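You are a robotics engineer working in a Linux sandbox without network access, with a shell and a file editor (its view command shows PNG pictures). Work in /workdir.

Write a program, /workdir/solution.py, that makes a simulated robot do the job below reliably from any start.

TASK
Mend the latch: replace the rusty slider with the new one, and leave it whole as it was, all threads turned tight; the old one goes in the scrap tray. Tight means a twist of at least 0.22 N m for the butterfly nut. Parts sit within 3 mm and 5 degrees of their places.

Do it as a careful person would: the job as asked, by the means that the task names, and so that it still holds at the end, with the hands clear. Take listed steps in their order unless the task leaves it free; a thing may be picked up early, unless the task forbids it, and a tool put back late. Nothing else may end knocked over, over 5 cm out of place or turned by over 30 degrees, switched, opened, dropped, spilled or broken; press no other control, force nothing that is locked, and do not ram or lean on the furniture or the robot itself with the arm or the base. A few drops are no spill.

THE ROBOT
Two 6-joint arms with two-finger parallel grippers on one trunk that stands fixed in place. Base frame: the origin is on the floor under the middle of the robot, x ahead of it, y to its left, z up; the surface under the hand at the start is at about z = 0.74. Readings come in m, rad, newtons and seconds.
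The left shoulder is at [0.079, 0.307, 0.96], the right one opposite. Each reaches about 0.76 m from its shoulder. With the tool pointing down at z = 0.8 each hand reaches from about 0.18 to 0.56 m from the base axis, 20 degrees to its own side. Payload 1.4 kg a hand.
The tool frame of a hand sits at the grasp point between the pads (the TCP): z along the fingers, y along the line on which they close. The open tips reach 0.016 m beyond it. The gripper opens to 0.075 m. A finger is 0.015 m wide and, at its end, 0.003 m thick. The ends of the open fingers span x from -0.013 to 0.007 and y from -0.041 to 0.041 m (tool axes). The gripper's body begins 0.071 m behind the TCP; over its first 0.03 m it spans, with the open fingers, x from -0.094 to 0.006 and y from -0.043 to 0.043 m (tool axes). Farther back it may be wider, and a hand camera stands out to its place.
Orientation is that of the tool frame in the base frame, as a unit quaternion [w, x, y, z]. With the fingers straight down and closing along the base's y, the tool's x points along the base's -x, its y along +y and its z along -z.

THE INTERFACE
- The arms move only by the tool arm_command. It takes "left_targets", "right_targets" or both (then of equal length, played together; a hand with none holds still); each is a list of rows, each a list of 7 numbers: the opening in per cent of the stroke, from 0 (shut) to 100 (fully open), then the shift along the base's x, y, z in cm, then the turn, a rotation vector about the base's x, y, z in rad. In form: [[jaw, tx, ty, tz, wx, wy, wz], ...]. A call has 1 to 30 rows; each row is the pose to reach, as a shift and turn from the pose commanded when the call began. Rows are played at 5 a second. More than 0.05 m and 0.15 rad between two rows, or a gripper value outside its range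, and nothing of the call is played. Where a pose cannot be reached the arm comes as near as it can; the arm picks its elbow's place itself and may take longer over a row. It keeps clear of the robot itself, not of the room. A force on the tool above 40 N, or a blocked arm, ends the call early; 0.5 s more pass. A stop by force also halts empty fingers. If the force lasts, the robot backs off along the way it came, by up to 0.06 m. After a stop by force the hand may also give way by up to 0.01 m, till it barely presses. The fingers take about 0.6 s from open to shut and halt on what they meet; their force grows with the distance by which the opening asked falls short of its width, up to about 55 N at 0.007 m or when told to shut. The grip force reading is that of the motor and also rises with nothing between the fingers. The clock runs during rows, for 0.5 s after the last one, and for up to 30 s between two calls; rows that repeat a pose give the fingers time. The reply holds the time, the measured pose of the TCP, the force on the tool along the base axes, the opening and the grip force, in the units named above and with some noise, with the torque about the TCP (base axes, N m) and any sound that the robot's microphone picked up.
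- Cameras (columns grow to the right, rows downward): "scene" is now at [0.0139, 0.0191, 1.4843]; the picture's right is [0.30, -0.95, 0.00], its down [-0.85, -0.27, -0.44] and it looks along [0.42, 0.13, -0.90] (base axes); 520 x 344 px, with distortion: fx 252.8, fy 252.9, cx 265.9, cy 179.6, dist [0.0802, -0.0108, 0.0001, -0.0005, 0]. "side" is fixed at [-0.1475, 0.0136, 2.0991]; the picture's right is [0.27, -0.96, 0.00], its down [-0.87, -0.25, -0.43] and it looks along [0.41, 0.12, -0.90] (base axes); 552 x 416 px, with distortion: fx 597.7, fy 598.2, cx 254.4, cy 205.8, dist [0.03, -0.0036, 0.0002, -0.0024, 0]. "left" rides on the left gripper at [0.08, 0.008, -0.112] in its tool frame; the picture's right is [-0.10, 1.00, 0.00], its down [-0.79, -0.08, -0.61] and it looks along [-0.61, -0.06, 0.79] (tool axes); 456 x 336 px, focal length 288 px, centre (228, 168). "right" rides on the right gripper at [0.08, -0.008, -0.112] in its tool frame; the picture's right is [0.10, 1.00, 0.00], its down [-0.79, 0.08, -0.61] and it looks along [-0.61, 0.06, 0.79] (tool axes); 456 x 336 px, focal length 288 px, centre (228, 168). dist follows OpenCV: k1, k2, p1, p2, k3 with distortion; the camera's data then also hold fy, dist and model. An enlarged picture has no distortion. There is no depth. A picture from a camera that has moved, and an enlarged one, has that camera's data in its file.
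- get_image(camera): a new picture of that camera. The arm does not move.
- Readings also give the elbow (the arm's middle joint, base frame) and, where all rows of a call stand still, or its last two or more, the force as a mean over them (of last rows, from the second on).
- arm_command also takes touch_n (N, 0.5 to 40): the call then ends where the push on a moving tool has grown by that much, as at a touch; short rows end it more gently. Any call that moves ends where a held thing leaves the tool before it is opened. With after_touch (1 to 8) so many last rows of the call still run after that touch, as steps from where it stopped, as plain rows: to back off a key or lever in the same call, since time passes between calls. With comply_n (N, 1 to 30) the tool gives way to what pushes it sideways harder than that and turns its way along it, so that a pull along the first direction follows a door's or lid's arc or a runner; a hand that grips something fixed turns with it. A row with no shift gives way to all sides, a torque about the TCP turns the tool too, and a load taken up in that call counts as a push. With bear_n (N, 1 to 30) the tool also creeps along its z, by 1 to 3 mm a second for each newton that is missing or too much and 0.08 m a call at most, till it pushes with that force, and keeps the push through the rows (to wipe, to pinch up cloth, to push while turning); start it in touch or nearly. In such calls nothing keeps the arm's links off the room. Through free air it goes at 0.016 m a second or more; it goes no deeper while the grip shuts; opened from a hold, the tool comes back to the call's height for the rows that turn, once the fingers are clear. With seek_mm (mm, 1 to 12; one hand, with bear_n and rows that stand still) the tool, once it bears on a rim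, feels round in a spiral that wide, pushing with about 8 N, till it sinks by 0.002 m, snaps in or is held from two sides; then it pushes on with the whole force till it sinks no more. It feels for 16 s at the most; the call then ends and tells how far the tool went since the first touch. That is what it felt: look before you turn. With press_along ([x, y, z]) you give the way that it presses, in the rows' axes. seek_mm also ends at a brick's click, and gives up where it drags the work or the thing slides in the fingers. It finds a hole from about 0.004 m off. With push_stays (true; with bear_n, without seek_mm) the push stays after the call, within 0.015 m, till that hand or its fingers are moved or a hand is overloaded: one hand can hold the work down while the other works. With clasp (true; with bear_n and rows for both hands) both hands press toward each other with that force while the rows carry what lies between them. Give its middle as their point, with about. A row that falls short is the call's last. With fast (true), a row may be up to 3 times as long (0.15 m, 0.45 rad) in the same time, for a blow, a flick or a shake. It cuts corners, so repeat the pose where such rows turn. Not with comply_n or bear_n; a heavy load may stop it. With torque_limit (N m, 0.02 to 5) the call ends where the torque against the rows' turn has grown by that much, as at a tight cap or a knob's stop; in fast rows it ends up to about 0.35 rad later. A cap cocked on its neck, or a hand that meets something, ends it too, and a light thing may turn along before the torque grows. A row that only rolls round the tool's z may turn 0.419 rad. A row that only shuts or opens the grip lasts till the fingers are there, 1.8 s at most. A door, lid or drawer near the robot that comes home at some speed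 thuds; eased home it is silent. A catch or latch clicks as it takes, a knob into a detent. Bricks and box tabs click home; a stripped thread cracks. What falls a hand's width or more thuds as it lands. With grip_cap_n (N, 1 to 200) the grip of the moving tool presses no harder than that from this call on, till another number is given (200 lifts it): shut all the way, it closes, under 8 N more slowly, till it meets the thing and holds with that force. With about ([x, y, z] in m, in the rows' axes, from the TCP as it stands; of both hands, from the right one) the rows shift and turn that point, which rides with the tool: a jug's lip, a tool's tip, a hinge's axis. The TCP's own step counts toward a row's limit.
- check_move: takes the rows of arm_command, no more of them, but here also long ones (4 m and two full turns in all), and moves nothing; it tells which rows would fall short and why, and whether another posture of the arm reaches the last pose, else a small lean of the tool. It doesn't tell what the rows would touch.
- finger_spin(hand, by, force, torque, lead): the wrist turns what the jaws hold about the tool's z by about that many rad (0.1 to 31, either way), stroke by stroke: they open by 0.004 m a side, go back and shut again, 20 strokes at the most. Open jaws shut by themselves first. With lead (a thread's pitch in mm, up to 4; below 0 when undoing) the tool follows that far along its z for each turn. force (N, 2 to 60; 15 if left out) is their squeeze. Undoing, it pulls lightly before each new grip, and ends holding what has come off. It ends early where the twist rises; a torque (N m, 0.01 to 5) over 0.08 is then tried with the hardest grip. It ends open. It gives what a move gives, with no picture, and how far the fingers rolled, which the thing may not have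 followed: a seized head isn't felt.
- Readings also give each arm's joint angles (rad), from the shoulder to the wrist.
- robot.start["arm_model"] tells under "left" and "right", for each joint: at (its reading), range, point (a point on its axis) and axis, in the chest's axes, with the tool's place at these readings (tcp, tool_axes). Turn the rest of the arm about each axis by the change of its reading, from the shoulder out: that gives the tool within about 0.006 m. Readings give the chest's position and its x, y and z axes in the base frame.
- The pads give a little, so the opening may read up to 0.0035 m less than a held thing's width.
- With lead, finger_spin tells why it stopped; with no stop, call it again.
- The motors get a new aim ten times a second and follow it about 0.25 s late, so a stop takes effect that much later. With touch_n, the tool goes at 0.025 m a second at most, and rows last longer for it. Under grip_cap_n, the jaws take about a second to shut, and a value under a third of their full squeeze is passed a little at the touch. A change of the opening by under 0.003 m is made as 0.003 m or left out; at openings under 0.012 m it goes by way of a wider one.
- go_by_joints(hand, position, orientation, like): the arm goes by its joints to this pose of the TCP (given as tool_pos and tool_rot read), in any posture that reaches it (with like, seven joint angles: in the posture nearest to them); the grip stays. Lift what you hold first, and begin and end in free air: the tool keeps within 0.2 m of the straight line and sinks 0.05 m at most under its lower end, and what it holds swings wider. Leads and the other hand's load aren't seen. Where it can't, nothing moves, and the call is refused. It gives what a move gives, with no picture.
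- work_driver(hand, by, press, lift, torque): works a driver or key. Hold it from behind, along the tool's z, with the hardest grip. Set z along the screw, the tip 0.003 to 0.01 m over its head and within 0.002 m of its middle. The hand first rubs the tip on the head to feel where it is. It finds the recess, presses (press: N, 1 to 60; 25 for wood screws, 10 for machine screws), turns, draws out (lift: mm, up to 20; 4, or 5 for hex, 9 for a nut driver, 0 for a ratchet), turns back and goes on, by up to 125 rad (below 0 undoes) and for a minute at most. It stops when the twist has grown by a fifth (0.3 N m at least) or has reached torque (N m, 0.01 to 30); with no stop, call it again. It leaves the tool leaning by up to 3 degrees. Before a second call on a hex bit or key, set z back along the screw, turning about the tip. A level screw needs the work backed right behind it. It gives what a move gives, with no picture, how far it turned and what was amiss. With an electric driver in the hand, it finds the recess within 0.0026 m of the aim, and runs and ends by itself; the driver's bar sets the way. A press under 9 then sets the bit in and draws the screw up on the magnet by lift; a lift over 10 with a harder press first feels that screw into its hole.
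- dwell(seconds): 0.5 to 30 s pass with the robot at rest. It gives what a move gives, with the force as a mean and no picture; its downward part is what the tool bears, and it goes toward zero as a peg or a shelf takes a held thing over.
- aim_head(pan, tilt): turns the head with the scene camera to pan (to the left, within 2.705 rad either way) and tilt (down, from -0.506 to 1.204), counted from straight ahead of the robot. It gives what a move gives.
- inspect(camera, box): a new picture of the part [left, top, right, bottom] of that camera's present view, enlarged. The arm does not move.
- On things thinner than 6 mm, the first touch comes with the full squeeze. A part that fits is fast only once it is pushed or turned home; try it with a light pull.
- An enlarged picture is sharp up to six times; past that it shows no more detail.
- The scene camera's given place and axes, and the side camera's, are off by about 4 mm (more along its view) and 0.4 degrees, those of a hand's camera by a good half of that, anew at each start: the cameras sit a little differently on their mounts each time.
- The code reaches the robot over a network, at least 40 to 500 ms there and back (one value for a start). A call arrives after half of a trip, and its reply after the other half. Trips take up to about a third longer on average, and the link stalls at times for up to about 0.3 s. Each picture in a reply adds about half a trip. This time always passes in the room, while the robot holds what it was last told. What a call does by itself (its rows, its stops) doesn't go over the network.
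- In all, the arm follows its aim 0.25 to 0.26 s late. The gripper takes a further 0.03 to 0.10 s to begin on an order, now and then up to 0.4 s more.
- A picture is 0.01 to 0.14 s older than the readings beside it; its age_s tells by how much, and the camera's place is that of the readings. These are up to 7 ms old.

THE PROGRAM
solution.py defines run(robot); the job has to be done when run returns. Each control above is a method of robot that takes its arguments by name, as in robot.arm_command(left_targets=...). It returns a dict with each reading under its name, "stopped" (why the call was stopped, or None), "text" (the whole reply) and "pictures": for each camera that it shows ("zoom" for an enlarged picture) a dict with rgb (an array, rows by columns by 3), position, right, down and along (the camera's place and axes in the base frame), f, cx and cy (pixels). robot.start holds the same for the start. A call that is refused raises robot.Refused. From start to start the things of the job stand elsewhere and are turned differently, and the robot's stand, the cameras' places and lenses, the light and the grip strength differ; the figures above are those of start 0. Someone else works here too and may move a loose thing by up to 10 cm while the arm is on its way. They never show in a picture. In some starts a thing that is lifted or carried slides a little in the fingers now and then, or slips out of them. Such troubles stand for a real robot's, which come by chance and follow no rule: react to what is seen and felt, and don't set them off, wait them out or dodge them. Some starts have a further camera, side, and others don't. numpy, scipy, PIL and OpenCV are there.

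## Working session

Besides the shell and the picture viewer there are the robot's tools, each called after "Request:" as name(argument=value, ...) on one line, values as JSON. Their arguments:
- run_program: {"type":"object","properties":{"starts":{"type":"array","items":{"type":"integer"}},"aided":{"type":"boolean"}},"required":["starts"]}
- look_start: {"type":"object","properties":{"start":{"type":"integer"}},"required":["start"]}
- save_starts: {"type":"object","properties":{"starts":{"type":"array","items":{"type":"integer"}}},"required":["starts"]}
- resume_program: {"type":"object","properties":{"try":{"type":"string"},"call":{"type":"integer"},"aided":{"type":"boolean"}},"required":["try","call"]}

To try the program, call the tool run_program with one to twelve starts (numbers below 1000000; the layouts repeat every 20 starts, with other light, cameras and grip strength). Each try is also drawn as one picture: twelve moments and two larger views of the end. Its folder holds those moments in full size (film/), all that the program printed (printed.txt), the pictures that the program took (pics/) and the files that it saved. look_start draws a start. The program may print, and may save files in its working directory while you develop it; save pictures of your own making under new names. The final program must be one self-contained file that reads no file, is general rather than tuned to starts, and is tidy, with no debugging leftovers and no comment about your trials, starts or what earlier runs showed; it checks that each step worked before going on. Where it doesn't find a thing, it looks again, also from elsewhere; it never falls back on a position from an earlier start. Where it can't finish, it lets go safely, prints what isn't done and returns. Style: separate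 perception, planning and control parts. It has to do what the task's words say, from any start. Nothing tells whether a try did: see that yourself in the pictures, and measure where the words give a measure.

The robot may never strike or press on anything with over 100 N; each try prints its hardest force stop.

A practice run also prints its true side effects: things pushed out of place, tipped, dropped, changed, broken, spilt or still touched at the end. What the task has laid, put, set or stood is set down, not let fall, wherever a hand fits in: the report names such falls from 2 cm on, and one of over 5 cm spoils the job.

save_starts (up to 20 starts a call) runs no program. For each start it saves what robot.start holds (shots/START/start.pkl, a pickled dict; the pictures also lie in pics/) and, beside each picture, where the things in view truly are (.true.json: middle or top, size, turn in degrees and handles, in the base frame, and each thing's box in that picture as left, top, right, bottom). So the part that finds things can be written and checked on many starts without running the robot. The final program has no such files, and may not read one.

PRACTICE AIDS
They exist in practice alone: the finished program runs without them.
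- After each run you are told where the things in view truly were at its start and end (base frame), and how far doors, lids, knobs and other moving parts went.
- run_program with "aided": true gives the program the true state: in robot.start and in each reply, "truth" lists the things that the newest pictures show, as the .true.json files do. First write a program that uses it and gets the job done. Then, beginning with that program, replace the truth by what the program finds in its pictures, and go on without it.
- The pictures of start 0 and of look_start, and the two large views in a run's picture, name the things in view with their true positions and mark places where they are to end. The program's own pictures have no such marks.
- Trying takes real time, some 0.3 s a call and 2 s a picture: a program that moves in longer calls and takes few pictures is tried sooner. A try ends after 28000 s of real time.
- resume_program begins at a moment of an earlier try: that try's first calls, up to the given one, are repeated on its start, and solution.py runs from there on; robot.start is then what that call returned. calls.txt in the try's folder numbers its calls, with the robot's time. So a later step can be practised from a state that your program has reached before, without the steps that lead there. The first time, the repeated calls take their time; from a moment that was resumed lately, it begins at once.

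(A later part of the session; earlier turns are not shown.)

```bash
cd /workdir; cat src/e_scene.py
```

```text
# ======================================================================================
# Perception 3: where the things are
# ======================================================================================

class Scene:
    """The things that are not in a hand: each lies free, or sits in a carrier and moves with it."""

    def __init__(self):
        self.places = {name: ("plate", seat) for name, seat in SEATS.items() if name != "new slider"}
        self.put("robot", shift(z=TABLE))
        self.last = {}  # the last known pose of each thing that was taken away or lost
        self.ground = None  # a mask of the chart: where the table is clear of unknown things

    def put(self, name, T, carrier=None):
        self.places[name] = (carrier, T)

    def take(self, name):
        if self.knows(name):
            self.last[name] = self.pose(name)
        self.places.pop(name, None)

    def carrier(self, name):
        return self.places.get(name, (None,))[0]

    def root(self, name):
        return self.carrier(name) or name

    def knows(self, name):
        return self.root(name) in self.places

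    def pose(self, name):
        carrier, T = self.places[name]
        return self.pose(carrier) @ T if carrier else T

    def group(self, name):
        """A thing and all that has a set place in it, as (shape, pose in that thing's frame)."""
        return [(SHAPES[name], np.eye(4))] + [(SHAPES[part], T) for part, (carrier, T) in self.places.items()
                                              if carrier == name and name != "tray"]

    def others(self, *names):
        """All but the named things and what sits in them, as (shape, pose)."""
        return [(SHAPES[name], self.pose(name)) for name in self.places
                if self.knows(name) and name not in names and self.root(name) not in names]

    def astray(self, name):
        """Whether a part neither sits in a carrier nor is a slider flat on the table."""
        T = self.pose(name)
        return not self.carrier(name) and (name in PEGS or abs(T[2, 3] - TABLE) + tilt_of(T) > 1e-4)

    def at_home(self, name):
        return self.carrier(name) == "plate" and norm(gap(self.places[name][1], SEATS[name])[:3]) < 2.5 * MM

    def seats(self, name):
        """The (carrier, place) pairs at which a part may sit, the expected one first."""
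        seats = [self.places[name]] if self.carrier(name) else []
        if name in PEGS:
            seats += [(carrier, places[name] @ shift(z=z)) for z in (0, 12 * MM) for carrier, places in (("plate", SEATS), ("holder", HOLES))]
        elif self.carrier(name) == "tray":  # which looks the same either way round
            seats.append(("tray", spin(np.pi) @ self.places[name][1]))
        elif name in self.last and self.knows("plate"):
            x = (inv(self.pose("plate") @ SEATS[name]) @ self.last[name])[0, 3]
            seats.append(("plate", SEATS[name] @ shift(np.clip(x, 10 * MM - SLIDE, 0))))
        return [(carrier, place) for carrier, place in seats if self.knows(carrier)]

    def measure(self, name, carrier, place, view, eye, covers=()):
        """The fit, in a carrier's frame, of a part near a place in it."""
        back = inv(self.pose(carrier))
        covers = [(shape, back @ T) for shape, T in [*covers, *self.others(name)]]
        return Fit(view, back @ eye, self.group(name), place, PLAY["hole" if name in PEGS else carrier], covers=covers)


class Search:
    """Finds a part that has slipped, and may stand, lean or lie on anything."""

    def __init__(self, scene, name):
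        self.scene, self.name, self.shape = scene, name, SHAPES[name]
        self.space = Space(scene.others(name))

    def attitudes(self, rough=None):
        """The turns to try: all likely ones, or those that may have passed for a rough pose."""
        if self.name in PEGS:
            return [spin(yaw) @ pitch(tilt) for tilt in np.array([0, 20, 40, 60, 80, 95, 115, 135, 180]) * DEG
                    for yaw in np.linspace(0, 2 * np.pi, int(23.5 * np.sin(tilt)) + 1, endpoint=False)]
        if rough is None:
            return [spin(yaw * DEG) for yaw in range(0, 360, 4)]
        turns = np.array(list(itertools.product((0, 180), range(-6, 7, 3), (-13, 0, 13), (-18, 0, 18)))) * DEG
        return [spin(yaw_of(rough) + way + yaw) @ pitch(nod) @ roll(heel) for way, yaw, nod, heel in turns]

    def landed(self, T, eye):
        """The pose T, moved along the line of sight to where the part first rests on something."""
        ray, points = unit(apply(T, self.shape.middle) - eye[:3, 3]), apply(T, np.vstack([self.shape.points, np.zeros(3)]))
        to_table = (TABLE - points[:, 2].min()) / ray[2]
        way = to_table + 60 * MM / ray[2]
        while way < to_table:
            room = self.space.clearance(points + way * ray + UP * MM) + 1 * MM
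            if room < 0.2 * MM:
                return shift(*(way + 1.8 * MM / ray[2]) * ray) @ T
            way += room
        return shift(*to_table * ray) @ T

    def guesses(self, view, eye, attitudes, middle, reach):
        """Poses with the part's middle within reach of a point, the likeliest first."""
        scale, found = apply(inv(eye), middle)[2] / view.f, []
        reach = int(reach / scale)
        for turn in attitudes:
            T = shift(*middle) @ turn @ shift(*-self.shape.middle)
            _, pixels, normals = outline_in(view, inv(eye) @ T, *visible_edges(view, [(self.shape, np.eye(4))], inv(eye) @ T, spacing=4.0))
            scores = edge_scores(view, pixels, normals, reach) * np.minimum(1, 1.5 * colour_scores(view, self.name, inv(eye) @ T, reach))
            for v, u in np.argwhere((scores >= cv2.dilate(scores, np.ones((21, 21)))) & (scores > max(0.25, 0.6 * scores.max()))):
                found.append((scores[v, u], shift(*eye[:3, :2] @ (u - reach, v - reach) * scale) @ T))
        return [T for _, T in sorted(found, key=lambda item: -item[0])]

    def fit(self, view, eye, guesses, spread, covers=()):
        """The (quality, pose) of the best of the fits from several guesses."""
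        fits = [Fit(view, eye, [(self.shape, np.eye(4))], T, spread, apply(T, self.shape.middle), covers) for T in guesses]
        return max(((fit.score, fit.pose) for fit in fits), key=lambda item: item[0], default=(0.0, None))


class Chart(View):
    """Views from one point, merged into one that looks straight down: rows run along x, columns along y."""

    GRAIN = 2 * MM
    XS, YS = np.arange(0.10, 1.20, GRAIN), np.arange(-0.60, 1.10, GRAIN)

    def __init__(self, views):
        ground = np.stack(np.meshgrid(self.XS, self.YS, TABLE, indexing="ij"), -1)[:, :, 0]
        rgb, seen = np.zeros(ground.shape, np.uint8), np.zeros(ground.shape[:2], bool)
        for view in views:
            pixels = view.pixels(apply(inv(view.eye), ground)).astype(np.float32)
            inside = view.shows(pixels.reshape(-1, 2)).reshape(seen.shape)
            rgb[inside] = cv2.remap(view.rgb, pixels, None, cv2.INTER_LINEAR)[inside]
            seen |= inside
        x, y, z = views[0].eye[:3, 3]
        super().__init__({"rgb": rgb, "f": (z - TABLE) / self.GRAIN, "position": (x, y, z),
                          "cx": (y - self.YS[0]) / self.GRAIN + 0.5, "cy": (x - self.XS[0]) / self.GRAIN + 0.5,
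                          "right": (0, 1, 0), "down": (1, 0, 0), "along": (0, 0, -1)})
        self.blind = ~seen | self.covered_by([(SHAPES["robot"], shift(z=TABLE))])
        self.bare = self._bare_table()
        self.table = cv2.fillConvexPoly(np.zeros_like(self.bare), cv2.convexHull(cv2.findNonZero(self.bare)), 1)

    def _bare_table(self):
        """The large patches that have the commonest hue of the space before the robot."""
        before = np.outer(np.abs(self.XS - 0.43) < 0.13, np.abs(self.YS - 0.2) < 0.5) & ~self.blind
        samples = self.hue[before][::41]
        self.table_hue = samples[(np.linalg.norm(samples[:, None] - samples, axis=2) < 0.05).sum(1).argmax()]
        alike = (np.linalg.norm(self.hue - self.table_hue, axis=2) < 0.11).astype(np.uint8)
        _, labels, stats, _ = cv2.connectedComponentsWithStats(cv2.medianBlur(alike, 5))
        patches = [k for k in np.unique(labels[before]) if k and stats[k, cv2.CC_STAT_AREA] > 2000]
        if not patches:
            raise Trouble("the table is not to be seen")
        return np.isin(labels, patches).astype(np.uint8)

    @classmethod
    def depths(cls, mask):
        """How far each pixel lies inside a mask."""
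        return cv2.distanceTransform(np.pad(mask, 1), cv2.DIST_L2, 5)[1:-1, 1:-1] * cls.GRAIN

    @classmethod
    def at(cls, image, x, y):
        rows, columns = np.rint((x - cls.XS[0]) / cls.GRAIN), np.rint((y - cls.YS[0]) / cls.GRAIN)
        return image[rows.astype(int).clip(0, len(cls.XS) - 1), columns.astype(int).clip(0, len(cls.YS) - 1)]

    def covered_by(self, things, margin=3):
        return self.silhouette([(shape, inv(self.eye) @ T) for shape, T in things], margin) & ~self.blind

    def ground(self, known):
        """The part of the table that is bare but for the known things."""
        return self.table & (self.bare | self.covered_by(known, 5))

    def compare(self, earlier):
        """Mark what looks different from an earlier chart, by more than a change of exposure."""
        now, then = (np.log(cv2.GaussianBlur(chart.rgb.astype(np.float32), (0, 0), 1) + 20) for chart in (self, earlier))
        self.changed = cv2.dilate(np.abs(now - then).max(2), np.ones((5, 5))) * self.table > 0.2

    def redness(self, T):
        """How much redder than the table a slider at this pose is."""
        x, y, _ = apply(T, np.outer(np.linspace(-30, 90, 25), (MM, 0, 0))).T
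        return np.median(self.at(self.hue, x, y)[:, 0]) - self.table_hue[0]

    def _scores(self, maps, parts, xs, ys, yaw):
        """How well both the lengthwise and the crosswise edges of a group are met, at each place."""
        points, tangents = visible_edges(self, parts, inv(self.eye) @ shift(xs.mean(), ys.mean(), TABLE) @ spin(yaw))
        met = ([], [])
        for i in np.linspace(0, len(points) - 1, 80).astype(int):
            x, y, z = apply(spin(yaw), points[i]) + UP * TABLE - self.eye[:3, 3]
            down, right = (xs[:, None] + x) / -z, (ys + y) / -z
            dx, dy, dz = apply(spin(yaw), tangents[i])
            if abs(dz) > 0.1:
                dx, dy = np.float32(dx + down * dz), np.float32(dy + right * dz)
            rows = np.rint(down * self.f + self.cy).astype(int).clip(0, self.height - 1)
            columns = np.rint(right * self.f + self.cx).astype(int).clip(0, self.width - 1)
            met[int(abs(tangents[i, 1]) < 0.7)].append(maps.take((self.bins(-dx, dy) * self.height + rows) * self.width + columns))
        return np.sqrt(np.mean(met[0], axis=0) * np.mean(met[1], axis=0))

    def candidates(self, parts, known, count):
        """The poses on the table, beside the known things, at which a group's outline best meets the edges."""
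        shape = parts[0][0]
        step = max(4 * MM, shape.radius / 30)
        xs, ys = np.arange(0.16, 0.86, step), np.arange(-0.46, 0.82, step)
        unknown = ~self.covered_by(known)
        maps = self.closeness(0.45 * step / self.GRAIN) * unknown
        possible = self.at(self.depths(self.table & unknown), xs[:, None], ys) > 0.5 * shape.points[:, :2].max(0).min()
        found = []
        for yaw in np.linspace(-np.pi, np.pi, 4 * int(0.57 * shape.radius / step + 4), endpoint=False):
            score = self._scores(maps, parts, xs, ys, yaw) * possible
            peaks = np.argwhere((score >= cv2.dilate(score, np.ones((9, 9)))) & (score > 0.7 * score.max()))
            found += [(score[i, j], xs[i], ys[j], yaw) for i, j in peaks]
        kept = []
        for _, x, y, yaw in sorted(found, reverse=True)[:60 * count]:
            if all(np.hypot(x - a, y - b) > 20 * MM or abs(wrap(yaw - c, np.pi)) > 15 * DEG for a, b, c in kept):
                kept.append((x, y, yaw))
        return [shift(x, y, TABLE) @ spin(yaw) for x, y, yaw in kept[:count]]


class Lookout:
    """Finds and measures things with a camera that overlooks the table."""

    POSTS = (("scene", 0.35, 1.05), ("side", None, None), ("scene", -0.05, 1.2), ("scene", 0.7, 0.9))
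    LIKELY, SURE = 0.42, 0.53  # qualities of a fit
    SPREAD = [6 * MM, 6 * MM, 6 * MM, 0.5 * DEG, 0.5 * DEG, 2 * DEG]

    def __init__(self, robot, scene):
        self.robot, self.scene = robot, scene
        self.posts = [post for post in self.POSTS if post[0] in robot.start["pictures"]]
        self.post = self.wide = self.chart = None
        self.tidy = {}  # for a post, the last chart in which nothing lay astray

    def go_to(self, post):
        camera, pan, tilt = post
        if post != self.post and pan is not None:
            self.robot.aim_head(pan=pan, tilt=tilt)
        self.post, self.wide = post, View(self.robot.get_image(camera=camera)["pictures"][camera])

    def zoom(self, point, radius):
        wide, seen = self.wide, apply(inv(self.wide.eye), point)
        middle = cv2.projectPoints(seen[None], np.zeros(3), np.zeros(3), wide.lens, wide.dist)[0].ravel()
        box = wide.box(middle, radius * wide.f / seen[2])
        return View(self.robot.inspect(camera=self.post[0], box=box)["pictures"]["zoom"])

    def close_up(self, name, T):
        return self.zoom(apply(T, SHAPES[name].middle), SHAPES[name].radius + 10 * MM)

    def examine(self, name, guess):
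        """Look closely for a thing near a guessed pose on the table, either way round; returns (quality, pose)."""
        if name in SLIDERS and (self.chart.redness(guess) > 0) != (name == "rusty slider"):
            return 0.0, guess
        view = self.close_up(name, guess)
        fit = max((Fit(view, view.eye, self.scene.group(name), guess @ spin(turn), self.SPREAD, covers=self.scene.others(name))
                   for turn in (0, np.pi)), key=lambda fit: fit.score)
        eye, ray = view.eye[:3, 3], fit.pose[:3, 3] - view.eye[:3, 3]
        return fit.score, shift(*(eye + ray * (TABLE - eye[2]) / ray[2])) @ spin(yaw_of(fit.pose))

    def find_on_table(self, name, least):
        scene, found = self.scene, None
        for guess in self.chart.candidates(scene.group(name), scene.others(name), 4):
            quality, T = self.examine(name, guess)
            if quality > least and (name not in SLIDERS or Space(scene.others(name)).around_thing(name, shift(z=3 * MM) @ T) > -2 * MM):
                least, found = quality, T
                if quality > self.SURE:
                    break
        if found is not None:
            scene.put(name, found)
        return found is not None

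    def find_seated(self, name, carrier, place):
        scene, T = self.scene, self.scene.pose(carrier)
        view = self.close_up(name, T @ place)
        eye = T @ inv(Fit(view, view.eye, scene.group(carrier), T, self.SPREAD, covers=scene.others(carrier)).pose) @ view.eye
        fit = scene.measure(name, carrier, place, view, eye)
        seen = fit.score > self.LIKELY and (name in PEGS or colour_scores(view, name, inv(eye) @ T @ fit.pose).item() > 0.4)
        if seen:
            scene.put(name, place if norm(fit.step[:3]) < 2.5 * MM else fit.pose, carrier)
        return seen

    def find_fallen(self, name, least):
        """Look for a part in any attitude, anywhere."""
        scene, search, tried, found = self.scene, Search(self.scene, name), [], None
        spread = [2 * MM] * 3 + [7 * DEG, 7 * DEG, 7 * DEG if name in PEGS else 1 * DEG]
        for guess in search.guesses(self.chart, self.chart.eye, search.attitudes(), (0.42, 0.2, TABLE + 20 * MM), 0.6):
            middle = apply(guess, search.shape.middle)
            if len(tried) < 5 and all(norm(middle - place) > 25 * MM for place in tried):
                tried.append(middle)
                guess = search.landed(guess, self.chart.eye)
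                view = self.close_up(name, guess)
                guesses = search.guesses(view, view.eye, search.attitudes(guess), apply(guess, search.shape.middle), 18 * MM)
                quality, T = search.fit(view, view.eye, [search.landed(T, view.eye) for T in guesses[:8]], spread)
                if quality > least:
                    least, found = quality, search.landed(T, view.eye)
        if found is not None:
            scene.put(name, found)
            if name == "rusty slider" and scene.knows("tray"):
                place = inv(scene.pose("tray")) @ found
                if (np.abs(apply(place, SHAPES[name].points)[:, :2]) < SHAPES["tray"].points[:, :2].max(0)).all():
                    scene.put(name, place, "tray")
        return found is not None

    def find(self, name):
        """Look for a thing where it is likeliest first. To overrule a part's known seat takes a sure sight."""
        scene = self.scene
        if name not in SLIDERS + PEGS:
            return self.find_on_table(name, self.LIKELY)
        if any(self.find_seated(name, *seat) for seat in scene.seats(name)):
            return True
        least = self.SURE if scene.carrier(name) or self.chart.changed.all() else self.LIKELY
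        return (name in SLIDERS and self.find_on_table(name, self.SURE if scene.carrier(name) else self.LIKELY)) or self.find_fallen(name, least)

    def survey(self, held):
        """Find all but the held things anew, from one post after another; returns those whose place is not known."""
        scene = self.scene
        names = [name for name in ("plate", "tray", *LEAFLETS, "holder", *SLIDERS, *PEGS) if name not in held]
        for name in names:
            if not scene.carrier(name):
                scene.take(name)
        for post in self.posts:
            self.go_to(post)
            self.chart = Chart([self.wide] + [self.zoom((x, y, TABLE), 0.2) for x in (0.58, 0.32) for y in (-0.18, 0.58, 0.2)])
            if post in self.tidy:
                self.chart.compare(self.tidy[post])
            names = [name for name in names if not self.find(name)]
            if post == self.posts[0]:
                scene.ground = self.chart.ground(scene.others())
            if not names:
                if not any(scene.astray(name) for name in scene.places):
                    self.tidy[post] = self.chart
                break
        return [name for name in names if not scene.knows(name)]
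```

```bash
cd /workdir; cat src/o_plan.py src/r_arm.py
```

```text
# ======================================================================================
# Planning 3: which hand takes a thing how, and where it is put down on the way
# ======================================================================================

Grip = namedtuple("Grip", "pose width opening cost")  # the hand's pose in the thing's frame
Spot = namedtuple("Spot", "carrier place cost", defaults=[0.0])  # a pose in a carrier, or (None) on the table
HOVER = 48 * MM  # a hand comes and goes this far above its grip


def grips_for(name, lying=False):
    """A peg that is not upright is taken with such a lean that the hand can turn it upright."""
    def family(middle, depth, turns, width, opening, leans=(0, -10, 10, -20, 20, -30, 30, -40), cost=0.0):
        return [Grip(shift(*(middle + UP * min(abs(lean), 40) / 12) * MM) @ spin(turn * DEG) @ pitch(lean * DEG) @ shift(z=-depth * MM),
                     width * MM, opening * MM, cost + (lean / 35) ** 2) for turn in turns for lean in leans]
    if name in SLIDERS:
        return family((-102, 0, 23), 10, (90, -90), 6, 26) + family((-7, 0, 7), 6.2, (0, 180), 30, 48, (0, -15, 15, -30), 2.0)
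    if name in NUTS:
        return family((0, 0, 17), 7, (90, -90), 38, 55, (0, -10, 10, -20, 20))
    if name == "holder":
        return family((0, 0, 30), 10, (0, 180), 60, 75)
    if not lying:
        height, width, opening = (47, 24, 40) if name == "lock" else (31.5, 15, 32)
        return family((0, 0, height), 7, range(0, 360, 15), width, opening)
    return [grip for height, width in ([(43.5, 24), (21, 16)] if name == "lock" else [(28.5, 15)])
            for turn, sign, cost in ((0, -1, 0.0), (180, 1, 3.0))
            for grip in family((0, 0, height), width / 5, [turn], width, width + 10, sign * np.arange(-20, 146, 5), cost)]


def opening_at(spot, grip):
    return grip.width + 10 * MM if spot.carrier == "tray" else grip.opening


def passage(name, spot):
    """The poses, in the spot's carrier, through which a thing is taken from a spot into free air."""
    poses = [spot.place]
    if name in NUTS:
        return [spot.place @ spin(-angle) for angle in (0, 0.4, 0.8)] + [shift(z=HOVER) @ spot.place @ spin(-0.6)]
    if name in SLIDERS and spot.carrier == "plate":
        poses = [SEATS[name] @ shift(-part * SLIDE) for part in (0, 0.3, 0.6, 0.8, 1)]
    return poses + [shift(z=height) @ poses[-1] for height in (HOVER / 2, HOVER)]


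class Planner:
    """Chooses hands, grips and resting places."""

    CHANGE = 3.0  # the cost of putting a thing down and taking it anew
    SPARE = 6 * MM  # how far from its resting place a thing may come to lie

    def __init__(self, scene, chains):
        self.scene, self.chains = scene, chains
        self.chosen, self.shunned = [], []  # the last choice, and those that led to trouble, as (thing, side, grip's pose)

    def shun_last_choice(self):
        self.chosen, self.shunned = [], self.shunned + self.chosen

    def ways(self, name, lying=False):
        """The (side, grip) pairs for a thing; those that are like a shunned one cost more."""
        def cost(side, grip):
            return grip.cost + sum(max(0, 1 - norm(gap(grip.pose, T)[3:]) / 0.5) for *whose, T in self.shunned if whose == [name, side])
        return [(side, grip._replace(cost=cost(side, grip))) for side in self.chains for grip in grips_for(name, lying)]

    def poses(self, name, spot):
        return (self.scene.pose(spot.carrier) if spot.carrier else np.eye(4)) @ np.array(passage(name, spot))

    def free_spots(self, name, xs, ys, yaws, lie=np.eye(4)):
        """Those of a grid of poses at which a thing, lying in some way, finds room on the table."""
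        free = self.scene.ground.copy()
        for shape, T in self.scene.others(name, "robot"):
            corners = (apply(T, np.vstack(shape.corners))[:, 1::-1] - (Chart.YS[0], Chart.XS[0])) / Chart.GRAIN
            cv2.fillConvexPoly(free, cv2.convexHull(np.rint(corners).astype(np.int32)), 0)
        x, y, yaw = (a.reshape(-1, 1) for a in np.meshgrid(xs, ys, yaws))
        half_length, half_width = apply(lie, SHAPES[name].points)[:, :2].max(0)
        along = np.linspace(-1, 1, 9) * (half_length - 0.6 * half_width)
        margin = Chart.at(Chart.depths(free), x + along * np.cos(yaw), y + along * np.sin(yaw)).min(1) - half_width
        return [Spot(None, pose((x[i, 0], y[i, 0], TABLE), (0, 0, yaw[i, 0])) @ lie, max(0, 1.6 - margin[i] / (20 * MM)))
                for i in np.flatnonzero(margin > 11 * MM)]

    def rests(self, name, lying=False):
        """The spots at which a part can be put down on the table."""
        lie = pitch(LYING_TILTS[name] if lying else 0) @ shift(*-SHAPES[name].middle * UP)
        lie = shift(z=-apply(lie, np.vstack([SHAPES[name].points, np.zeros(3)]))[:, 2].min()) @ lie
        step = 1 if name in SLIDERS else 2
        return self.free_spots(name, np.arange(0.2, 0.62, 0.02 * step), np.arange(-0.36, 0.76, 0.015 * step), np.arange(0, 360, 10 * step) * DEG, lie)

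    @staticmethod
    def narrowness(clearance):
        cost = (np.maximum(15 * MM - clearance, 0) / (8 * MM)) ** 2 + (np.maximum(4 * MM - clearance, 0) / MM) ** 2
        return np.where(clearance > -2 * MM, cost, np.inf)

    def reach_costs(self, poses, ways, spare=0.0):
        """For things' passages (n, m, 4, 4) and each (side, grip): how hard the arm has to stretch and to stoop."""
        room = np.array([self.chains[side].room(poses @ grip.pose).min(1) for side, grip in ways]).T
        height = np.array([Space.over_table(poses[:, 0] @ grip.pose) for _, grip in ways]).T
        return np.where(room > 0.09 + 6 * spare, (np.maximum(0.32 - room, 0) / 0.14) ** 2, np.inf) + self.narrowness(height)

    def clutter_cost(self, name, spot, side, grip, space, spare=0.0, lies_there=False):
        """How narrowly hand and thing pass the other things at a spot. Round a fallen part the fingers may brush them."""
        poses, chain, opening = self.poses(name, spot), self.chains[side], opening_at(spot, grip)
        least = min(space.around_hand(chain, T @ grip.pose, opening) for T in [*poses, shift(z=HOVER) @ poses[0]])
        if lies_there and not spot.carrier:
            return self.narrowness(least)
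        if least < 0.5 * MM:
            return np.inf
        space = Space(self.scene.others(name, spot.carrier)) if spot.carrier else space
        least = min(min(space.around_hand(chain, T @ grip.pose, opening), space.around_thing(name, T)) for T in poses)
        return np.inf if least < 3 * MM + spare else self.narrowness(least)

    def choose_grip(self, name):
        """The best (side, grip) for working on a thing where it is."""
        spot, space, ways = Spot(*self.scene.places[name]), Space(self.scene.others(name)), self.ways(name)
        costs = self.reach_costs(self.poses(name, spot)[None], ways)[0] + [grip.cost for _, grip in ways]
        for k in np.flatnonzero(costs < np.inf):
            costs[k] += self.clutter_cost(name, spot, *ways[k], space)
        if costs.min() == np.inf:
            raise Trouble(f"no hand gets at the {name}")
        return self._choose(name, *ways[costs.argmin()])

    def _choose(self, name, side, grip):
        self.chosen = [(name, side, grip.pose)]
        return side, grip

    def next_move(self, name, goals, held=None):
        """The first (side, grip, spot) of the cheapest chain of moves that takes a thing to one of the goals.

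        held is the (side, grip) of a thing that is in a hand already; with no goals, that is just put down."""
        lying = name in PEGS and (tilt_of(held[1].pose) > 45 * DEG if held else tilt_of(self.scene.pose(name)) > 12 * DEG)
        ways, space = self.ways(name, lying) + [held] * bool(held), Space(self.scene.others(name))
        goals = goals or self.rests(name, lying)
        groups = [goals[:1] if held else [Spot(*self.scene.places[name])], goals, self.rests(name, lying) if lying or name in SLIDERS else []]
        if not goals:
            raise Trouble(f"there is no room for the {name}")
        spots = [spot for group in groups for spot in group]
        costs = np.vstack([self.reach_costs(np.array([self.poses(name, spot) for spot in group]), ways, spare)
                           for group, spare in zip(groups, (0, 0, self.SPARE)) if group])
        costs += np.add.outer([spot.cost for spot in spots], [grip.cost for _, grip in ways]) / 2
        checked = set()
        if held:
            costs[0, :-1], costs[0, -1], checked = np.inf, 0, {(0, len(ways) - 1)}
        while True:
            chain = self._cheapest(costs, len(goals))
            if not chain:
                raise Trouble(f"no hand can take the {name} where it has to go")
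            unchecked = [pair for pair in chain if pair not in checked]
            if not unchecked:
                return (*self._choose(name, *ways[chain[1][1]]), spots[chain[1][0]])
            for i, k in unchecked:
                costs[i, k] += self.clutter_cost(name, spots[i], *ways[k], space, self.SPARE * (i > len(goals)), i == 0)
            checked.update(unchecked)

    def _cheapest(self, costs, goals):
        """The (spot, way) pairs, taking and putting in turn, from spot 0 to one of the next few spots."""
        to_go = np.full(len(costs), np.inf)
        to_go[1:1 + goals] = 0
        stages = []
        for _ in range(4):
            putting = costs + to_go[:, None]
            taking = costs + putting.min(0)
            stages.append((taking, putting))
            to_go = np.minimum(to_go, taking.min(1) + self.CHANGE)
        chain, at = [], 0
        while to_go[0] < np.inf and not 1 <= at <= goals:
            taking, putting = stages.pop()
            way = taking[at].argmin()
            chain += [(at, way), (putting[:, way].argmin(), way)]
            at = chain[-1][0]
        return chain

    def goals(self, name, carrier):
        """The spots that a thing may end at in a carrier."""
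        if carrier == "tray":
            return [Spot(carrier, shift(0, y * MM, 4 * MM) @ spin((way + turn) * DEG) @ shift(5 * MM), abs(y) / 20 + abs(turn) / 10)
                    for way in (0, 180) for y, turn in ((0, 0), (-14, 0), (14, 0), (0, -8), (0, 8))]
        if name in SLIDERS:
            return [Spot(carrier, SEATS[name])]
        place = HOLES[name] if carrier == "holder" else SEATS[name]
        return [Spot(carrier, place @ spin(turn * DEG), 20.0 * (carrier == "plate" and turn > 0)) for turn in range(0, 360, 15)]

    def holder_goals(self):
        """If the holder, with the pegs in it, would be in the way of the sliders: spots near by where it is not."""
        name, here = "rusty slider", self.scene.pose("holder")
        finger = Space.FINGER + (0, grips_for(name)[0].opening / 2, 0)
        fingers = apply(grips_for(name)[0].pose, np.vstack([finger * (x, y, 1) for x in (-1, 1) for y in (-1, 1)]))
        swept = np.vstack([apply(T, np.vstack([fingers, SHAPES[name].points])) for T in self.poses(name, Spot("plate", SEATS[name]))])

        def clearance(T):
            return Space([(SHAPES["holder"], T)] + [(SHAPES[peg], T @ HOLES[peg]) for peg in PEGS]).clearance(swept)
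        if clearance(here) > 8 * MM:
            return []
        steps = np.arange(-100, 101, 5) * MM
        spots = [spot._replace(cost=spot.cost + norm(gap(here, spot.place)[:3]) / (3 * MM))
                 for spot in self.free_spots("holder", here[0, 3] + steps, here[1, 3] + steps, [yaw_of(here)])]
        clear = (spot for spot in sorted(spots, key=lambda spot: spot.cost) if clearance(spot.place) > 12 * MM)
        return list(itertools.islice(clear, 20))


# ======================================================================================
# Control 1: one arm
# ======================================================================================

class Arm:
    """Moves a hand to true poses, though its joints are soft, stick, and are read with an error."""

    STROKE = 75 * MM
    STIFFNESS = np.array([80, 80, 80, 11, 11, 10])
    FAULTS = np.r_[np.array([0.6, 0.8, 1.2, 2.5, 1.5, 1.5]) * DEG, 5 * MM, 5 * MM, 3 * MM, [0.5 * DEG] * 3]
    MOST_TRIM = np.array([6 * MM] * 3 + [1.2 * DEG] * 3)
    WIGGLES = np.array([7, 16, 19, 13, 12, 9]) * 1e-3 * np.array(list(itertools.product((1, -1), repeat=6)))[:32]

    def __init__(self, robot, side):
        self.robot, self.side = robot, side
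        start = robot.start
        self.chain = Chain(start["arm_model"][side], frame(start["chest position"], start["chest axes"]))
        self.note(start)
        self.command = self.read
        self.jaw = self.width
        self.faults = np.zeros(12)  # in units of FAULTS: what takes the hand from its reading to where it is seen
        self.trim = np.zeros(6)  # from where the unloaded hand comes to rest to its command
        self.burden = np.zeros((2, 3))  # the force with which the hand bears a load, and its point in the hand's frame
        self.sounds = ""  # all that was heard since this was last emptied

    def note(self, reply):
        def value(name):
            return np.array(reply[f"{self.side}_{name}"], float)
        turn = Rotation.from_quat(np.roll(value("tool_rot"), -1)).as_matrix()
        self.read = pose(value("tool_pos"), turn) @ TOOL_TO_HAND
        self.width, self.force, self.torque = float(value("width")), value("ft_force"), value("ft_torque")

    def fault_effects(self, read):
        """How errors of the six joints, and of the scene as a whole, shift and turn the hand."""
        return np.c_[self.chain.jacobian(read), np.eye(6)] * self.FAULTS

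    @property
    def pose(self):
        """Where the hand truly is, as far as is known."""
        return nudged(self.read, self.fault_effects(self.read) @ self.faults)

    def correct(self, true_pose):
        for _ in range(2):
            self.faults = self.faults + np.linalg.pinv(self.fault_effects(self.read)) @ gap(self.pose, true_pose)

    def give(self, T, force, point):
        """How far beyond pose T the hand has to aim to push with a force at a point of its frame."""
        jacobian = self.chain.jacobian(T)
        return jacobian @ (jacobian.T @ np.r_[force, np.cross(T[:3, :3] @ point, force)] / self.STIFFNESS)

    def command_for(self, target):
        """The command under which the hand, with its burden, rests at a true pose."""
        aim = target
        for _ in range(3):
            aim = nudged(target, -self.fault_effects(aim) @ self.faults)
        return nudged(aim, self.trim + self.give(aim, *self.burden))

    def play(self, commands):
        for last in range(len(commands), 0, -25)[::-1]:
            rows, chunk = [], commands[max(0, last - 25):last]
            for command in chunk:
                step = gap(self.command @ inv(TOOL_TO_HAND), command @ inv(TOOL_TO_HAND))
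                rows.append(np.r_[np.clip(100 * self.jaw / self.STROKE, 0, 100), 100 * step[:3], step[3:]].tolist())
            try:
                reply = self.robot.arm_command(**{f"{self.side}_targets": rows})
            except self.robot.Refused as refusal:
                raise Trouble(f"a move of the {self.side} arm was refused: {refusal}") from refusal
            self.note(reply)
            self.command = chunk[-1]
            self.sounds += "".join(line for line in reply["text"].splitlines() if line.startswith("heard"))
            if reply["stopped"] or "out of reach" in reply["text"]:
                self.command = self.read
                raise Trouble(f"the {self.side} arm {reply['stopped'] or 'fell short'}")

    def move(self, target, pace=20 * MM):
        """A plain move; it ends some millimetres off."""
        self.follow([(target, False)], pace)

    def follow(self, legs, pace):
        commands = [self.command]
        for target, swing in legs:
            commands += self.chain.between(commands[-1], self.command_for(target), pace, swing)
            commands += commands[-1:]
        self.play(commands[1:])

    def glide(self, *targets, pace=3 * MM):
        """An exact move: a wiggle, which leaves the finger ends nearly still, frees the joints from their friction."""
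        commands = [self.command]
        for target in targets:
            commands += self.chain.between(commands[-1], self.command_for(target), pace)
        wiggles = self.WIGGLES @ self.chain.jacobian(commands[-1]).T
        wiggle = wiggles[np.linalg.norm(wiggles[:, :3], axis=1).argmin()]
        wiggle = wiggle * min(1, 0.027 / norm(wiggle[3:]))
        fading = [*2.7 * 0.86 ** np.arange(15), 0]
        sizes = [1.8] * len(commands[1:]) + fading
        commands = commands[1:] + commands[-1:] * len(fading)
        self.play([nudged(command, wiggle * size * (-1) ** i) for i, (command, size) in enumerate(zip(commands, sizes))])

    def settle(self, target, within, pace=3 * MM):
        """Bring the hand, in free air, to a target, and learn the trim on the way."""
        for _ in range(3):
            self.glide(target, pace=pace)
            miss = gap(self.pose, target)
            size = norm(miss[:3] * (1, 1, 0.4))
            self.trim = np.clip(self.trim + miss * (0.7 if size > 2.5 * MM else 0.35), -self.MOST_TRIM, self.MOST_TRIM)
            if size < within:
                return
        if size > 4 * MM:
            self.trim = np.zeros(6)
            raise Trouble(f"something is in the {self.side} hand's way")

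    def set_jaw(self, width):
        self.jaw = width
        self.play([self.command] * 3)
```

```bash
cd /workdir; cat src/s_hand.py
```

```text
# ======================================================================================
# Control 2: what a hand can do
# ======================================================================================

class Hand:
    """An arm with its camera and what it holds."""

    FAR, NEAR = 1.6, 0.6  # how doubtful the hand's pose is after a long and after a short move
    TIGHT = 0.5  # N m as read, which leaves room for the joints' friction over the 0.22 N m that are asked

    def __init__(self, robot, side, scene):
        self.arm, self.scene = Arm(robot, side), scene
        self.camera = HandCamera(robot, side, self.arm.read)
        self.calibrated = self.camera.calibrate(self.arm.width)
        self.load = self.hold = self.grip = None  # the held thing, its pose in the hand's frame, and the grip on it
        self.railed = False  # whether the held thing is a slider that may reach under the cover
        self.parked = False
        self.missed = None  # the thing that the last look did not find
        self.proven = self.arm.faults, self.hold  # as they were at the last good grip

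    @property
    def way(self):
        """How the load is held, for the planner."""
        return self.arm.side, self.grip._replace(pose=inv(self.hold))

    # ---- looking

    def own_shapes(self):
        hand = self.arm.pose
        return [(gripper_shape(self.arm.width), hand)] + ([(SHAPES[self.load], hand @ self.hold)] if self.load else [])

    def view(self, points=None):
        """A new picture, and the camera's true pose."""
        view = self.camera.view(points)
        self.arm.read = self.camera.reading(view)
        return view, self.arm.pose @ self.camera.mount

    def look(self, name, doubt):
        """Correct the hand's pose by a look at a free-lying thing.

        A large correction means that the thing has been moved, unless it stays when the thing has been found anew."""
        arm, scene, (view, _) = self.arm, self.scene, self.view()
        first = not arm.faults.any()
        most = np.inf if name == self.missed else (26 if first else 16) * MM
        for wide in (2.5, 4) if first else (doubt, 2 * doubt):
            seen = self.camera.locate(view, arm.pose, scene.group(name), scene.pose(name), wide, self.own_shapes() + scene.others(name))
            if seen is not None and norm(gap(arm.pose, seen)[:2]) < most:
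                self.missed = None
                arm.correct(seen)
                return view, arm.pose @ self.camera.mount
        self.missed = name
        raise Trouble(f"the {name} is not where it was")

    def look_at_part(self, name):
        """Where a part sits in its carrier."""
        carrier, place = self.scene.places[name]
        fit = self.scene.measure(name, carrier, place, *self.look(carrier, self.NEAR), self.own_shapes())
        if fit.quality < 0.3 or fit.weakest < 0.2:
            raise Trouble(f"the {name} is not to be seen in its place")
        return fit.pose

    def study(self, name):
        """Correct a fallen part's pose by a close look."""
        T, middle = self.scene.pose(name), shift(*SHAPES[name].middle)
        around = apply(inv(self.arm.pose) @ T @ middle, np.vstack([np.eye(3), -np.eye(3)]) * 36 * MM)
        guesses = [T @ middle @ pitch(nod * (12 if name in PEGS else 4) * DEG) @ inv(middle) for nod in (0, -1, 1)]
        spread = [6 * MM, 6 * MM, 6 * MM] + [6 * DEG, 6 * DEG, (6 if name in PEGS else 3) * DEG]
        quality, T = Search(self.scene, name).fit(*self.view(around if name in PEGS else None), guesses, spread, self.own_shapes())
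        if quality < 0.33 or apply(T, SHAPES[name].points)[:, 2].min() < TABLE - 12 * MM:
            raise Trouble(f"the {name} is not where it seemed to lie")
        if Space.over_table(T @ self.grip.pose) < -5 * MM:
            raise Trouble(f"the {name} lies too flat for this grip")
        self.scene.put(name, T)

    def forget_looks(self):
        """A look may have misled the hand, so go back to what was known at its last good grip."""
        (self.arm.faults, self.hold), self.arm.trim = self.proven, np.zeros(6)

    def feel_load(self):
        name = self.load
        if self.has_lost_load():
            raise Trouble(f"the {name} has slipped from the fingers")

    def has_lost_load(self):
        lost = self.load and self.arm.width < self.grip.width - 4 * MM
        if lost:
            self.scene.last[self.load] = self.arm.pose @ self.hold
            self.unload()
        return lost

    def see_load(self):
        self.feel_load()
        hold = self.camera.in_fingers(self.load, self.hold, self.arm.width)
        if hold is None:
            raise Trouble(f"the {self.load} is not to be seen in the fingers")
        self.hold = hold

    # ---- moving

    def travel(self, target):
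        arm = self.arm
        legs = Space(self.scene.others()).route(arm.chain, arm.pose, target, max(arm.jaw, arm.width if self.load else 0), self.load, self.hold)
        self.parked = False
        arm.follow(legs, 20 * MM if self.load else 30 * MM)
        self.feel_load()

    def park(self):
        if not self.parked:
            self.travel(self.arm.chain.parked)
            self.parked = True

    @property
    def low(self):
        return self.arm.pose[2, 3] < TABLE + 55 * MM or not (self.load or self.arm.jaw)

    def rise(self):
        self.arm.move(shift(z=HOVER) @ self.arm.pose, 8 * MM)
        self.feel_load()

    def carrying(self, T, press=0.0, point=(0, 0, 0), urge=(0, 0)):
        """The hand's aim that puts the load at a pose, where a point of it presses down and is urged along its x and y."""
        hand = T @ inv(self.hold)
        return nudged(hand, self.arm.give(hand, T[:3, :2] @ urge - press * UP, apply(self.hold, point)))

    def load_from(self, T):
        """The load's position in the frame T."""
        return (inv(T) @ self.arm.pose @ self.hold)[:3, 3]

    def bear(self):
        """From the next move on, bear the load's weight."""
        weight, point = WEIGHTS[self.load]
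        self.arm.burden = (weight * UP, apply(self.hold, point))

    def unload(self):
        self.load, self.railed, self.arm.burden = None, False, np.zeros((2, 3))

    # ---- taking and leaving

    def reach_round(self, name, grip):
        """Bring the open fingers round a thing."""
        arm, scene = self.arm, self.scene
        arm.jaw, self.grip = grip.opening, grip
        self.travel(shift(z=HOVER) @ scene.pose(name) @ grip.pose)
        self.calibrated = self.calibrated or self.camera.calibrate(arm.width)
        self.sight(name, self.FAR)
        target = scene.pose(name) @ grip.pose
        above = apply(scene.pose(name), SHAPES[name].points)[:, 2].max() - target[2, 3] + 4 * MM
        arm.settle(shift(z=min(above, 28 * MM)) @ target, 2.5 * MM, 8 * MM)
        self.sight(name, self.NEAR)
        self.centre_on(name)

    def sight(self, name, doubt):
        scene = self.scene
        if scene.astray(name):
            self.study(name)
        elif name in SLIDERS and scene.carrier(name) and doubt == self.NEAR:
            scene.put(name, self.look_at_part(name), scene.carrier(name))
        else:
            self.look(scene.root(name), doubt)

    def centre_on(self, name):
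        arm, target = self.arm, self.scene.pose(name) @ self.grip.pose
        arm.glide(target, pace=4 * MM)
        if norm(gap(arm.pose, target)[:2]) > 1.5 * MM:
            arm.glide(shift(*gap(arm.pose, target)[:2] / 2) @ target)
        if norm(gap(arm.pose, target)[:3]) > 6 * MM:
            raise Trouble(f"the fingers do not get round the {name}")

    def shut_on(self, name):
        self.arm.set_jaw(0)
        if abs(self.arm.width - self.grip.width) > 3.5 * MM:
            raise Trouble(f"the fingers have missed the {name}")

    def take(self, name):
        """Shutting on a thing, the fingers bring it to their middle and square it with their faces."""
        self.shut_on(name)
        off = inv(self.arm.pose) @ self.scene.pose(name) @ self.grip.pose
        self.load, self.hold = name, shift(off[0, 3], 0, off[2, 3]) @ pitch(rotvec(off)[1]) @ inv(self.grip.pose)
        self.railed = name in SLIDERS and self.scene.carrier(name) == "plate"
        self.proven = self.arm.faults, self.hold
        self.scene.take(name)
        self.bear()

    def let_go(self, opening=None):
        """Ease off, open the fingers and lift them clear."""
        arm = self.arm
        self.unload()
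        arm.move(arm.pose, 5 * MM)
        arm.set_jaw(opening or self.grip.opening)
        self.rise()

    def leave(self, spot):
        self.feel_load()
        self.scene.put(self.load, spot.place, spot.carrier)
        self.let_go(opening_at(spot, self.grip))

    def break_off(self):
        """Get into free air after a trouble; a load that sits in rails or in a hole is left there."""
        self.arm.play([self.arm.command])
        if not self.load or self.has_lost_load():
            return self.let_go() if self.low else None
        if self.load == "holder":
            return self.let_go()
        if self.railed:
            x = self.load_from(self.scene.pose("plate") @ SEATS[self.load])[0]
            return self.leave(Spot("plate", SEATS[self.load] @ shift(x)))
        for carrier, places in (("plate", SEATS), ("holder", HOLES)):
            if self.load in PEGS and self.scene.knows(carrier):
                x, y, z = self.load_from(self.scene.pose(carrier) @ places[self.load])
                if np.hypot(x, y) < 4 * MM and z < RIMS[self.load, carrier][0] / 2:
                    return self.leave(Spot(carrier, places[self.load] @ shift(z=max(z, 0))))
        return self.rise() if self.low else None

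    def set_down(self, spot, T):
        """Lower the load onto a spot, at pose T, till it rests there."""
        arm = self.arm
        above = self.carrying(shift(z=HOVER) @ T)
        aside = shift(*apply(spin(yaw_of(above)), (-30 * MM, 0, 0)))  # from there the load does not hide the tray's rim
        self.travel(aside @ above if spot.carrier else above)
        self.see_load()
        if spot.carrier:
            self.look(spot.carrier, self.FAR)
        arm.settle(self.carrying(shift(z=28 * MM) @ T), 3 * MM, 8 * MM)
        for depth in np.array([6, 13, 20]) * MM:
            arm.glide(self.carrying(shift(z=-depth) @ T), pace=4 * MM)
            self.feel_load()
            height = gap(T, arm.pose @ self.hold)[2]
            if height > 3 * MM - depth:
                break
        if not 3 * MM - depth < height < 25 * MM:
            raise Trouble(f"the {self.load} does not come to rest where it should")
        self.leave_near(spot, T)

    def drag(self, spot):
        """Move the load along the table to a spot close by."""
        self.arm.glide(self.carrying(spot.place, 0.5))
        if norm(self.load_from(spot.place)) > 8 * MM:
            raise Trouble(f"the {self.load} does not move aside")
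        self.leave_near(spot, spot.place)

    def leave_near(self, spot, T):
        """Leave the load where it has come to rest, near a spot whose pose is T."""
        rested = nudged(T, gap(T, self.arm.pose @ self.hold) * (1, 1, 0, 0, 0, 1))
        self.leave(spot._replace(place=spot.place @ inv(T) @ rested))

    # ---- lock and pin

    def draw_peg(self, carrier):
        """Pull the held peg straight out, and see that its carrier stays down."""
        arm, start = self.arm, self.arm.pose
        for pull in np.array([12, 22, 34, 48]) * MM:
            arm.glide(shift(z=pull) @ start, pace=1.5 * MM)
            self.feel_load()
            if gap(start, arm.pose)[2] > pull / 2:
                break
        else:
            raise Trouble(f"the {self.load} does not come out")
        arm.glide(shift(z=max(pull, RIMS[self.load, carrier][0] + 10 * MM)) @ start, pace=2 * MM)
        self.see_load()
        self.look(carrier, self.NEAR)

    def pass_rim(self, T, rim, press):
        """Rest the peg's foot lightly on a rim and circle outward till it sinks in; tells whether it did."""
        self.feel_load()
        for inner, outer in np.array([(0, 0.1), (0.6, 1.9), (1.9, 3.2)]) * MM:
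            spiral = [shift(r * np.cos(r / (0.16 * MM)), r * np.sin(r / (0.16 * MM)), -0.5 * MM) for r in np.arange(inner, outer, 0.1 * MM)]
            pressing = [self.carrying(step @ shift(z=rim) @ T, press) for step in (*spiral, shift(z=-0.5 * MM), shift(z=-5 * MM))]
            self.arm.glide(*([] if inner else [self.carrying(shift(z=rim) @ T)]), *pressing, pace=2 * MM)
            if self.load_from(T)[2] < rim - 3.5 * MM:
                return True
        return False

    def insert_peg(self, spot, T):
        """Lead the held peg down its hole; where it stays on a rim, lift it, look again and try anew."""
        arm = self.arm
        self.travel(self.carrying(shift(z=HOVER) @ T))
        self.look(spot.carrier, self.FAR)
        for inner, rim in enumerate(RIMS[self.load, spot.carrier]):
            for attempt in range(4):
                if attempt or not inner:
                    arm.settle(self.carrying(shift(z=rim + 5 * MM) @ T), 2 * MM, 6 * MM)
                    self.see_load()
                    self.look(spot.carrier, self.NEAR)
                    arm.settle(self.carrying(shift(z=rim + 3.5 * MM) @ T), 1 * MM)
                if self.pass_rim(T, rim, 2.5 + attempt if inner else 1.2):
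                    break
            else:
                raise Trouble(f"the {self.load} does not find its hole")
        self.sink(T)

    def sink(self, T):
        for press in (1, 3, 5):
            self.arm.glide(self.carrying(T), self.carrying(T, press), pace=2 * MM)
            if self.load_from(T)[2] < 8 * MM:
                return
        raise Trouble(f"the {self.load} sticks in its hole")

    def push_home(self, T):
        """Press the held peg into the latch till it snaps in, or harder than any push fit needs, and let it go."""
        arm, name = self.arm, self.load
        home = shift(z=-self.load_from(T)[2]) @ arm.pose @ self.hold
        arm.sounds = ""
        for force in (8, 13, 18, 23, 27):
            arm.glide(self.carrying(home, force), pace=4 * MM)
            if "snap" in arm.sounds:
                break
        arm.move(self.carrying(home, 2), 4 * MM)
        self.leave(Spot("plate", SEATS[name]))
        if arm.sounds.rfind("pop") > arm.sounds.rfind("snap"):
            raise Trouble(f"the {name} has come loose again")

    # ---- sliders

    def shove(self, name, end):
        """Push a slider along its rails with one of the open fingers, so that it cannot be wedged."""
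        arm, scene, grip = self.arm, self.scene, self.grip
        seat = scene.pose("plate") @ SEATS[name]
        here = (inv(seat) @ scene.pose(name))[0, 3]
        play = np.sign(end - here) * (arm.width - grip.width) / 2
        for stop in np.linspace(here, end, int(abs(end - here) / (28 * MM)) + 2)[1:]:
            arm.glide(seat @ shift(stop + play) @ grip.pose, pace=4 * MM)
            here = (inv(seat) @ arm.pose)[0, 3] - grip.pose[0, 3] - play
            scene.put(name, SEATS[name] @ shift(here), "plate")
            if abs(here - stop) > 10 * MM:
                raise Trouble(f"the {name} does not slide")
        self.centre_on(name)

    def slide(self, seat, end, urge=0.0, press=2.0):
        """Slide the held slider between its rails toward a distance from its seat; returns the one it gets to.

        If the soft arm were merely left behind, it would twist the slider and wedge it; urged on, it does not."""
        self.arm.glide(self.carrying(seat @ shift(end), press, (max(0, -end - 50 * MM) * 0.8, 0, 0), (urge, 0)), pace=4 * MM)
        self.feel_load()
        return self.load_from(seat)[0]

    def draw_slider(self, seat):
        """Draw the held slider's tip from under the cover, see that it is clear, and lift it."""
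        for urge in (2.5, 4.5, 7):
            self.slide(seat, 2 * MM - SLIDE, -urge)
            self.look("plate", self.FAR)
            if self.load_from(seat)[0] < 4 * MM - SLIDE:
                self.railed = False
                return self.rise()
        raise Trouble(f"the {self.load} does not come clear of the cover")

    def lay_slider(self, entry, urge):
        """Lower the held slider between the rails with one edge first, urge that edge against its rail, and lay it flat."""
        arm, space, nose = self.arm, Space(self.scene.others("plate")), (75 * MM, 0, 0)

        def canted(side, y, z):
            return entry @ shift(0, side * y * MM, z * MM) @ roll(side * 7 * DEG)
        side = max((1, -1), key=lambda side: space.ease(arm.chain, self.carrying(canted(side, 0, 0)), arm.width))
        arm.settle(self.carrying(canted(side, 6, 10)), 1.5 * MM)
        arm.glide(self.carrying(canted(side, 6, 2.5), 1.5, nose), self.carrying(canted(side, 0, 2), 1.5, nose, (0, -side * urge)),
                  self.carrying(entry, 3, nose, (0, -side * urge)), pace=1.5 * MM)

    def enter_slider(self, seat):
        """Lay the held slider between the rails and push its tip under the cover, so far that it lies by itself."""
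        entry = seat @ shift(-SLIDE)
        self.travel(self.carrying(shift(z=HOVER) @ entry))
        self.see_load()
        self.look("plate", self.FAR)
        for firmness in (2.5, 4, 5):
            self.arm.settle(self.carrying(shift(z=12 * MM) @ entry), 2 * MM, 6 * MM)
            self.see_load()
            self.look("plate", self.NEAR)
            self.lay_slider(entry, firmness)
            self.slide(seat, -SLIDE, 0, 4.5)
            self.railed = True
            if any(self.slide(seat, 26 * MM - SLIDE, urge, 4.5) > 18 * MM - SLIDE for urge in (2.5, 4.5)):
                return self.leave(Spot("plate", SEATS[self.load] @ shift(self.load_from(seat)[0])))
            self.draw_slider(seat)
        raise Trouble(f"the {self.load} does not go under the cover")

    def seat_slider(self, seat):
        """Slide the held slider to its very place; the shut fingers tell where it is."""
        aim = 0.0
        for _ in range(12):
            self.look("plate", self.NEAR)
            if abs(self.load_from(seat)[0]) < 0.7 * MM:
                return self.leave(Spot("plate", SEATS[self.load]))
            aim = np.clip(aim - 0.8 * self.slide(seat, aim), -10 * MM, 10 * MM)
        raise Trouble(f"the {self.load} does not come to its place")

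    # ---- nuts

    def turn_nut(self, nut, grip):
        """One clockwise stroke on a nut; tells whether it ended tight."""
        arm = self.arm
        self.reach_round(nut, grip)
        self.shut_on(nut)
        start, axis = arm.pose, shift(*self.scene.pose(nut)[:3, 3])
        for angle in np.arange(0.08, 0.9, 0.06):
            arm.move(axis @ spin(-angle) @ inv(axis) @ start, 3 * MM)
            twist = arm.torque[2]
            if twist > self.TIGHT:
                break
        self.scene.put(nut, self.scene.places[nut][1] @ spin(gap(start, arm.pose)[5]), "plate")
        self.let_go()
        return twist > self.TIGHT
```

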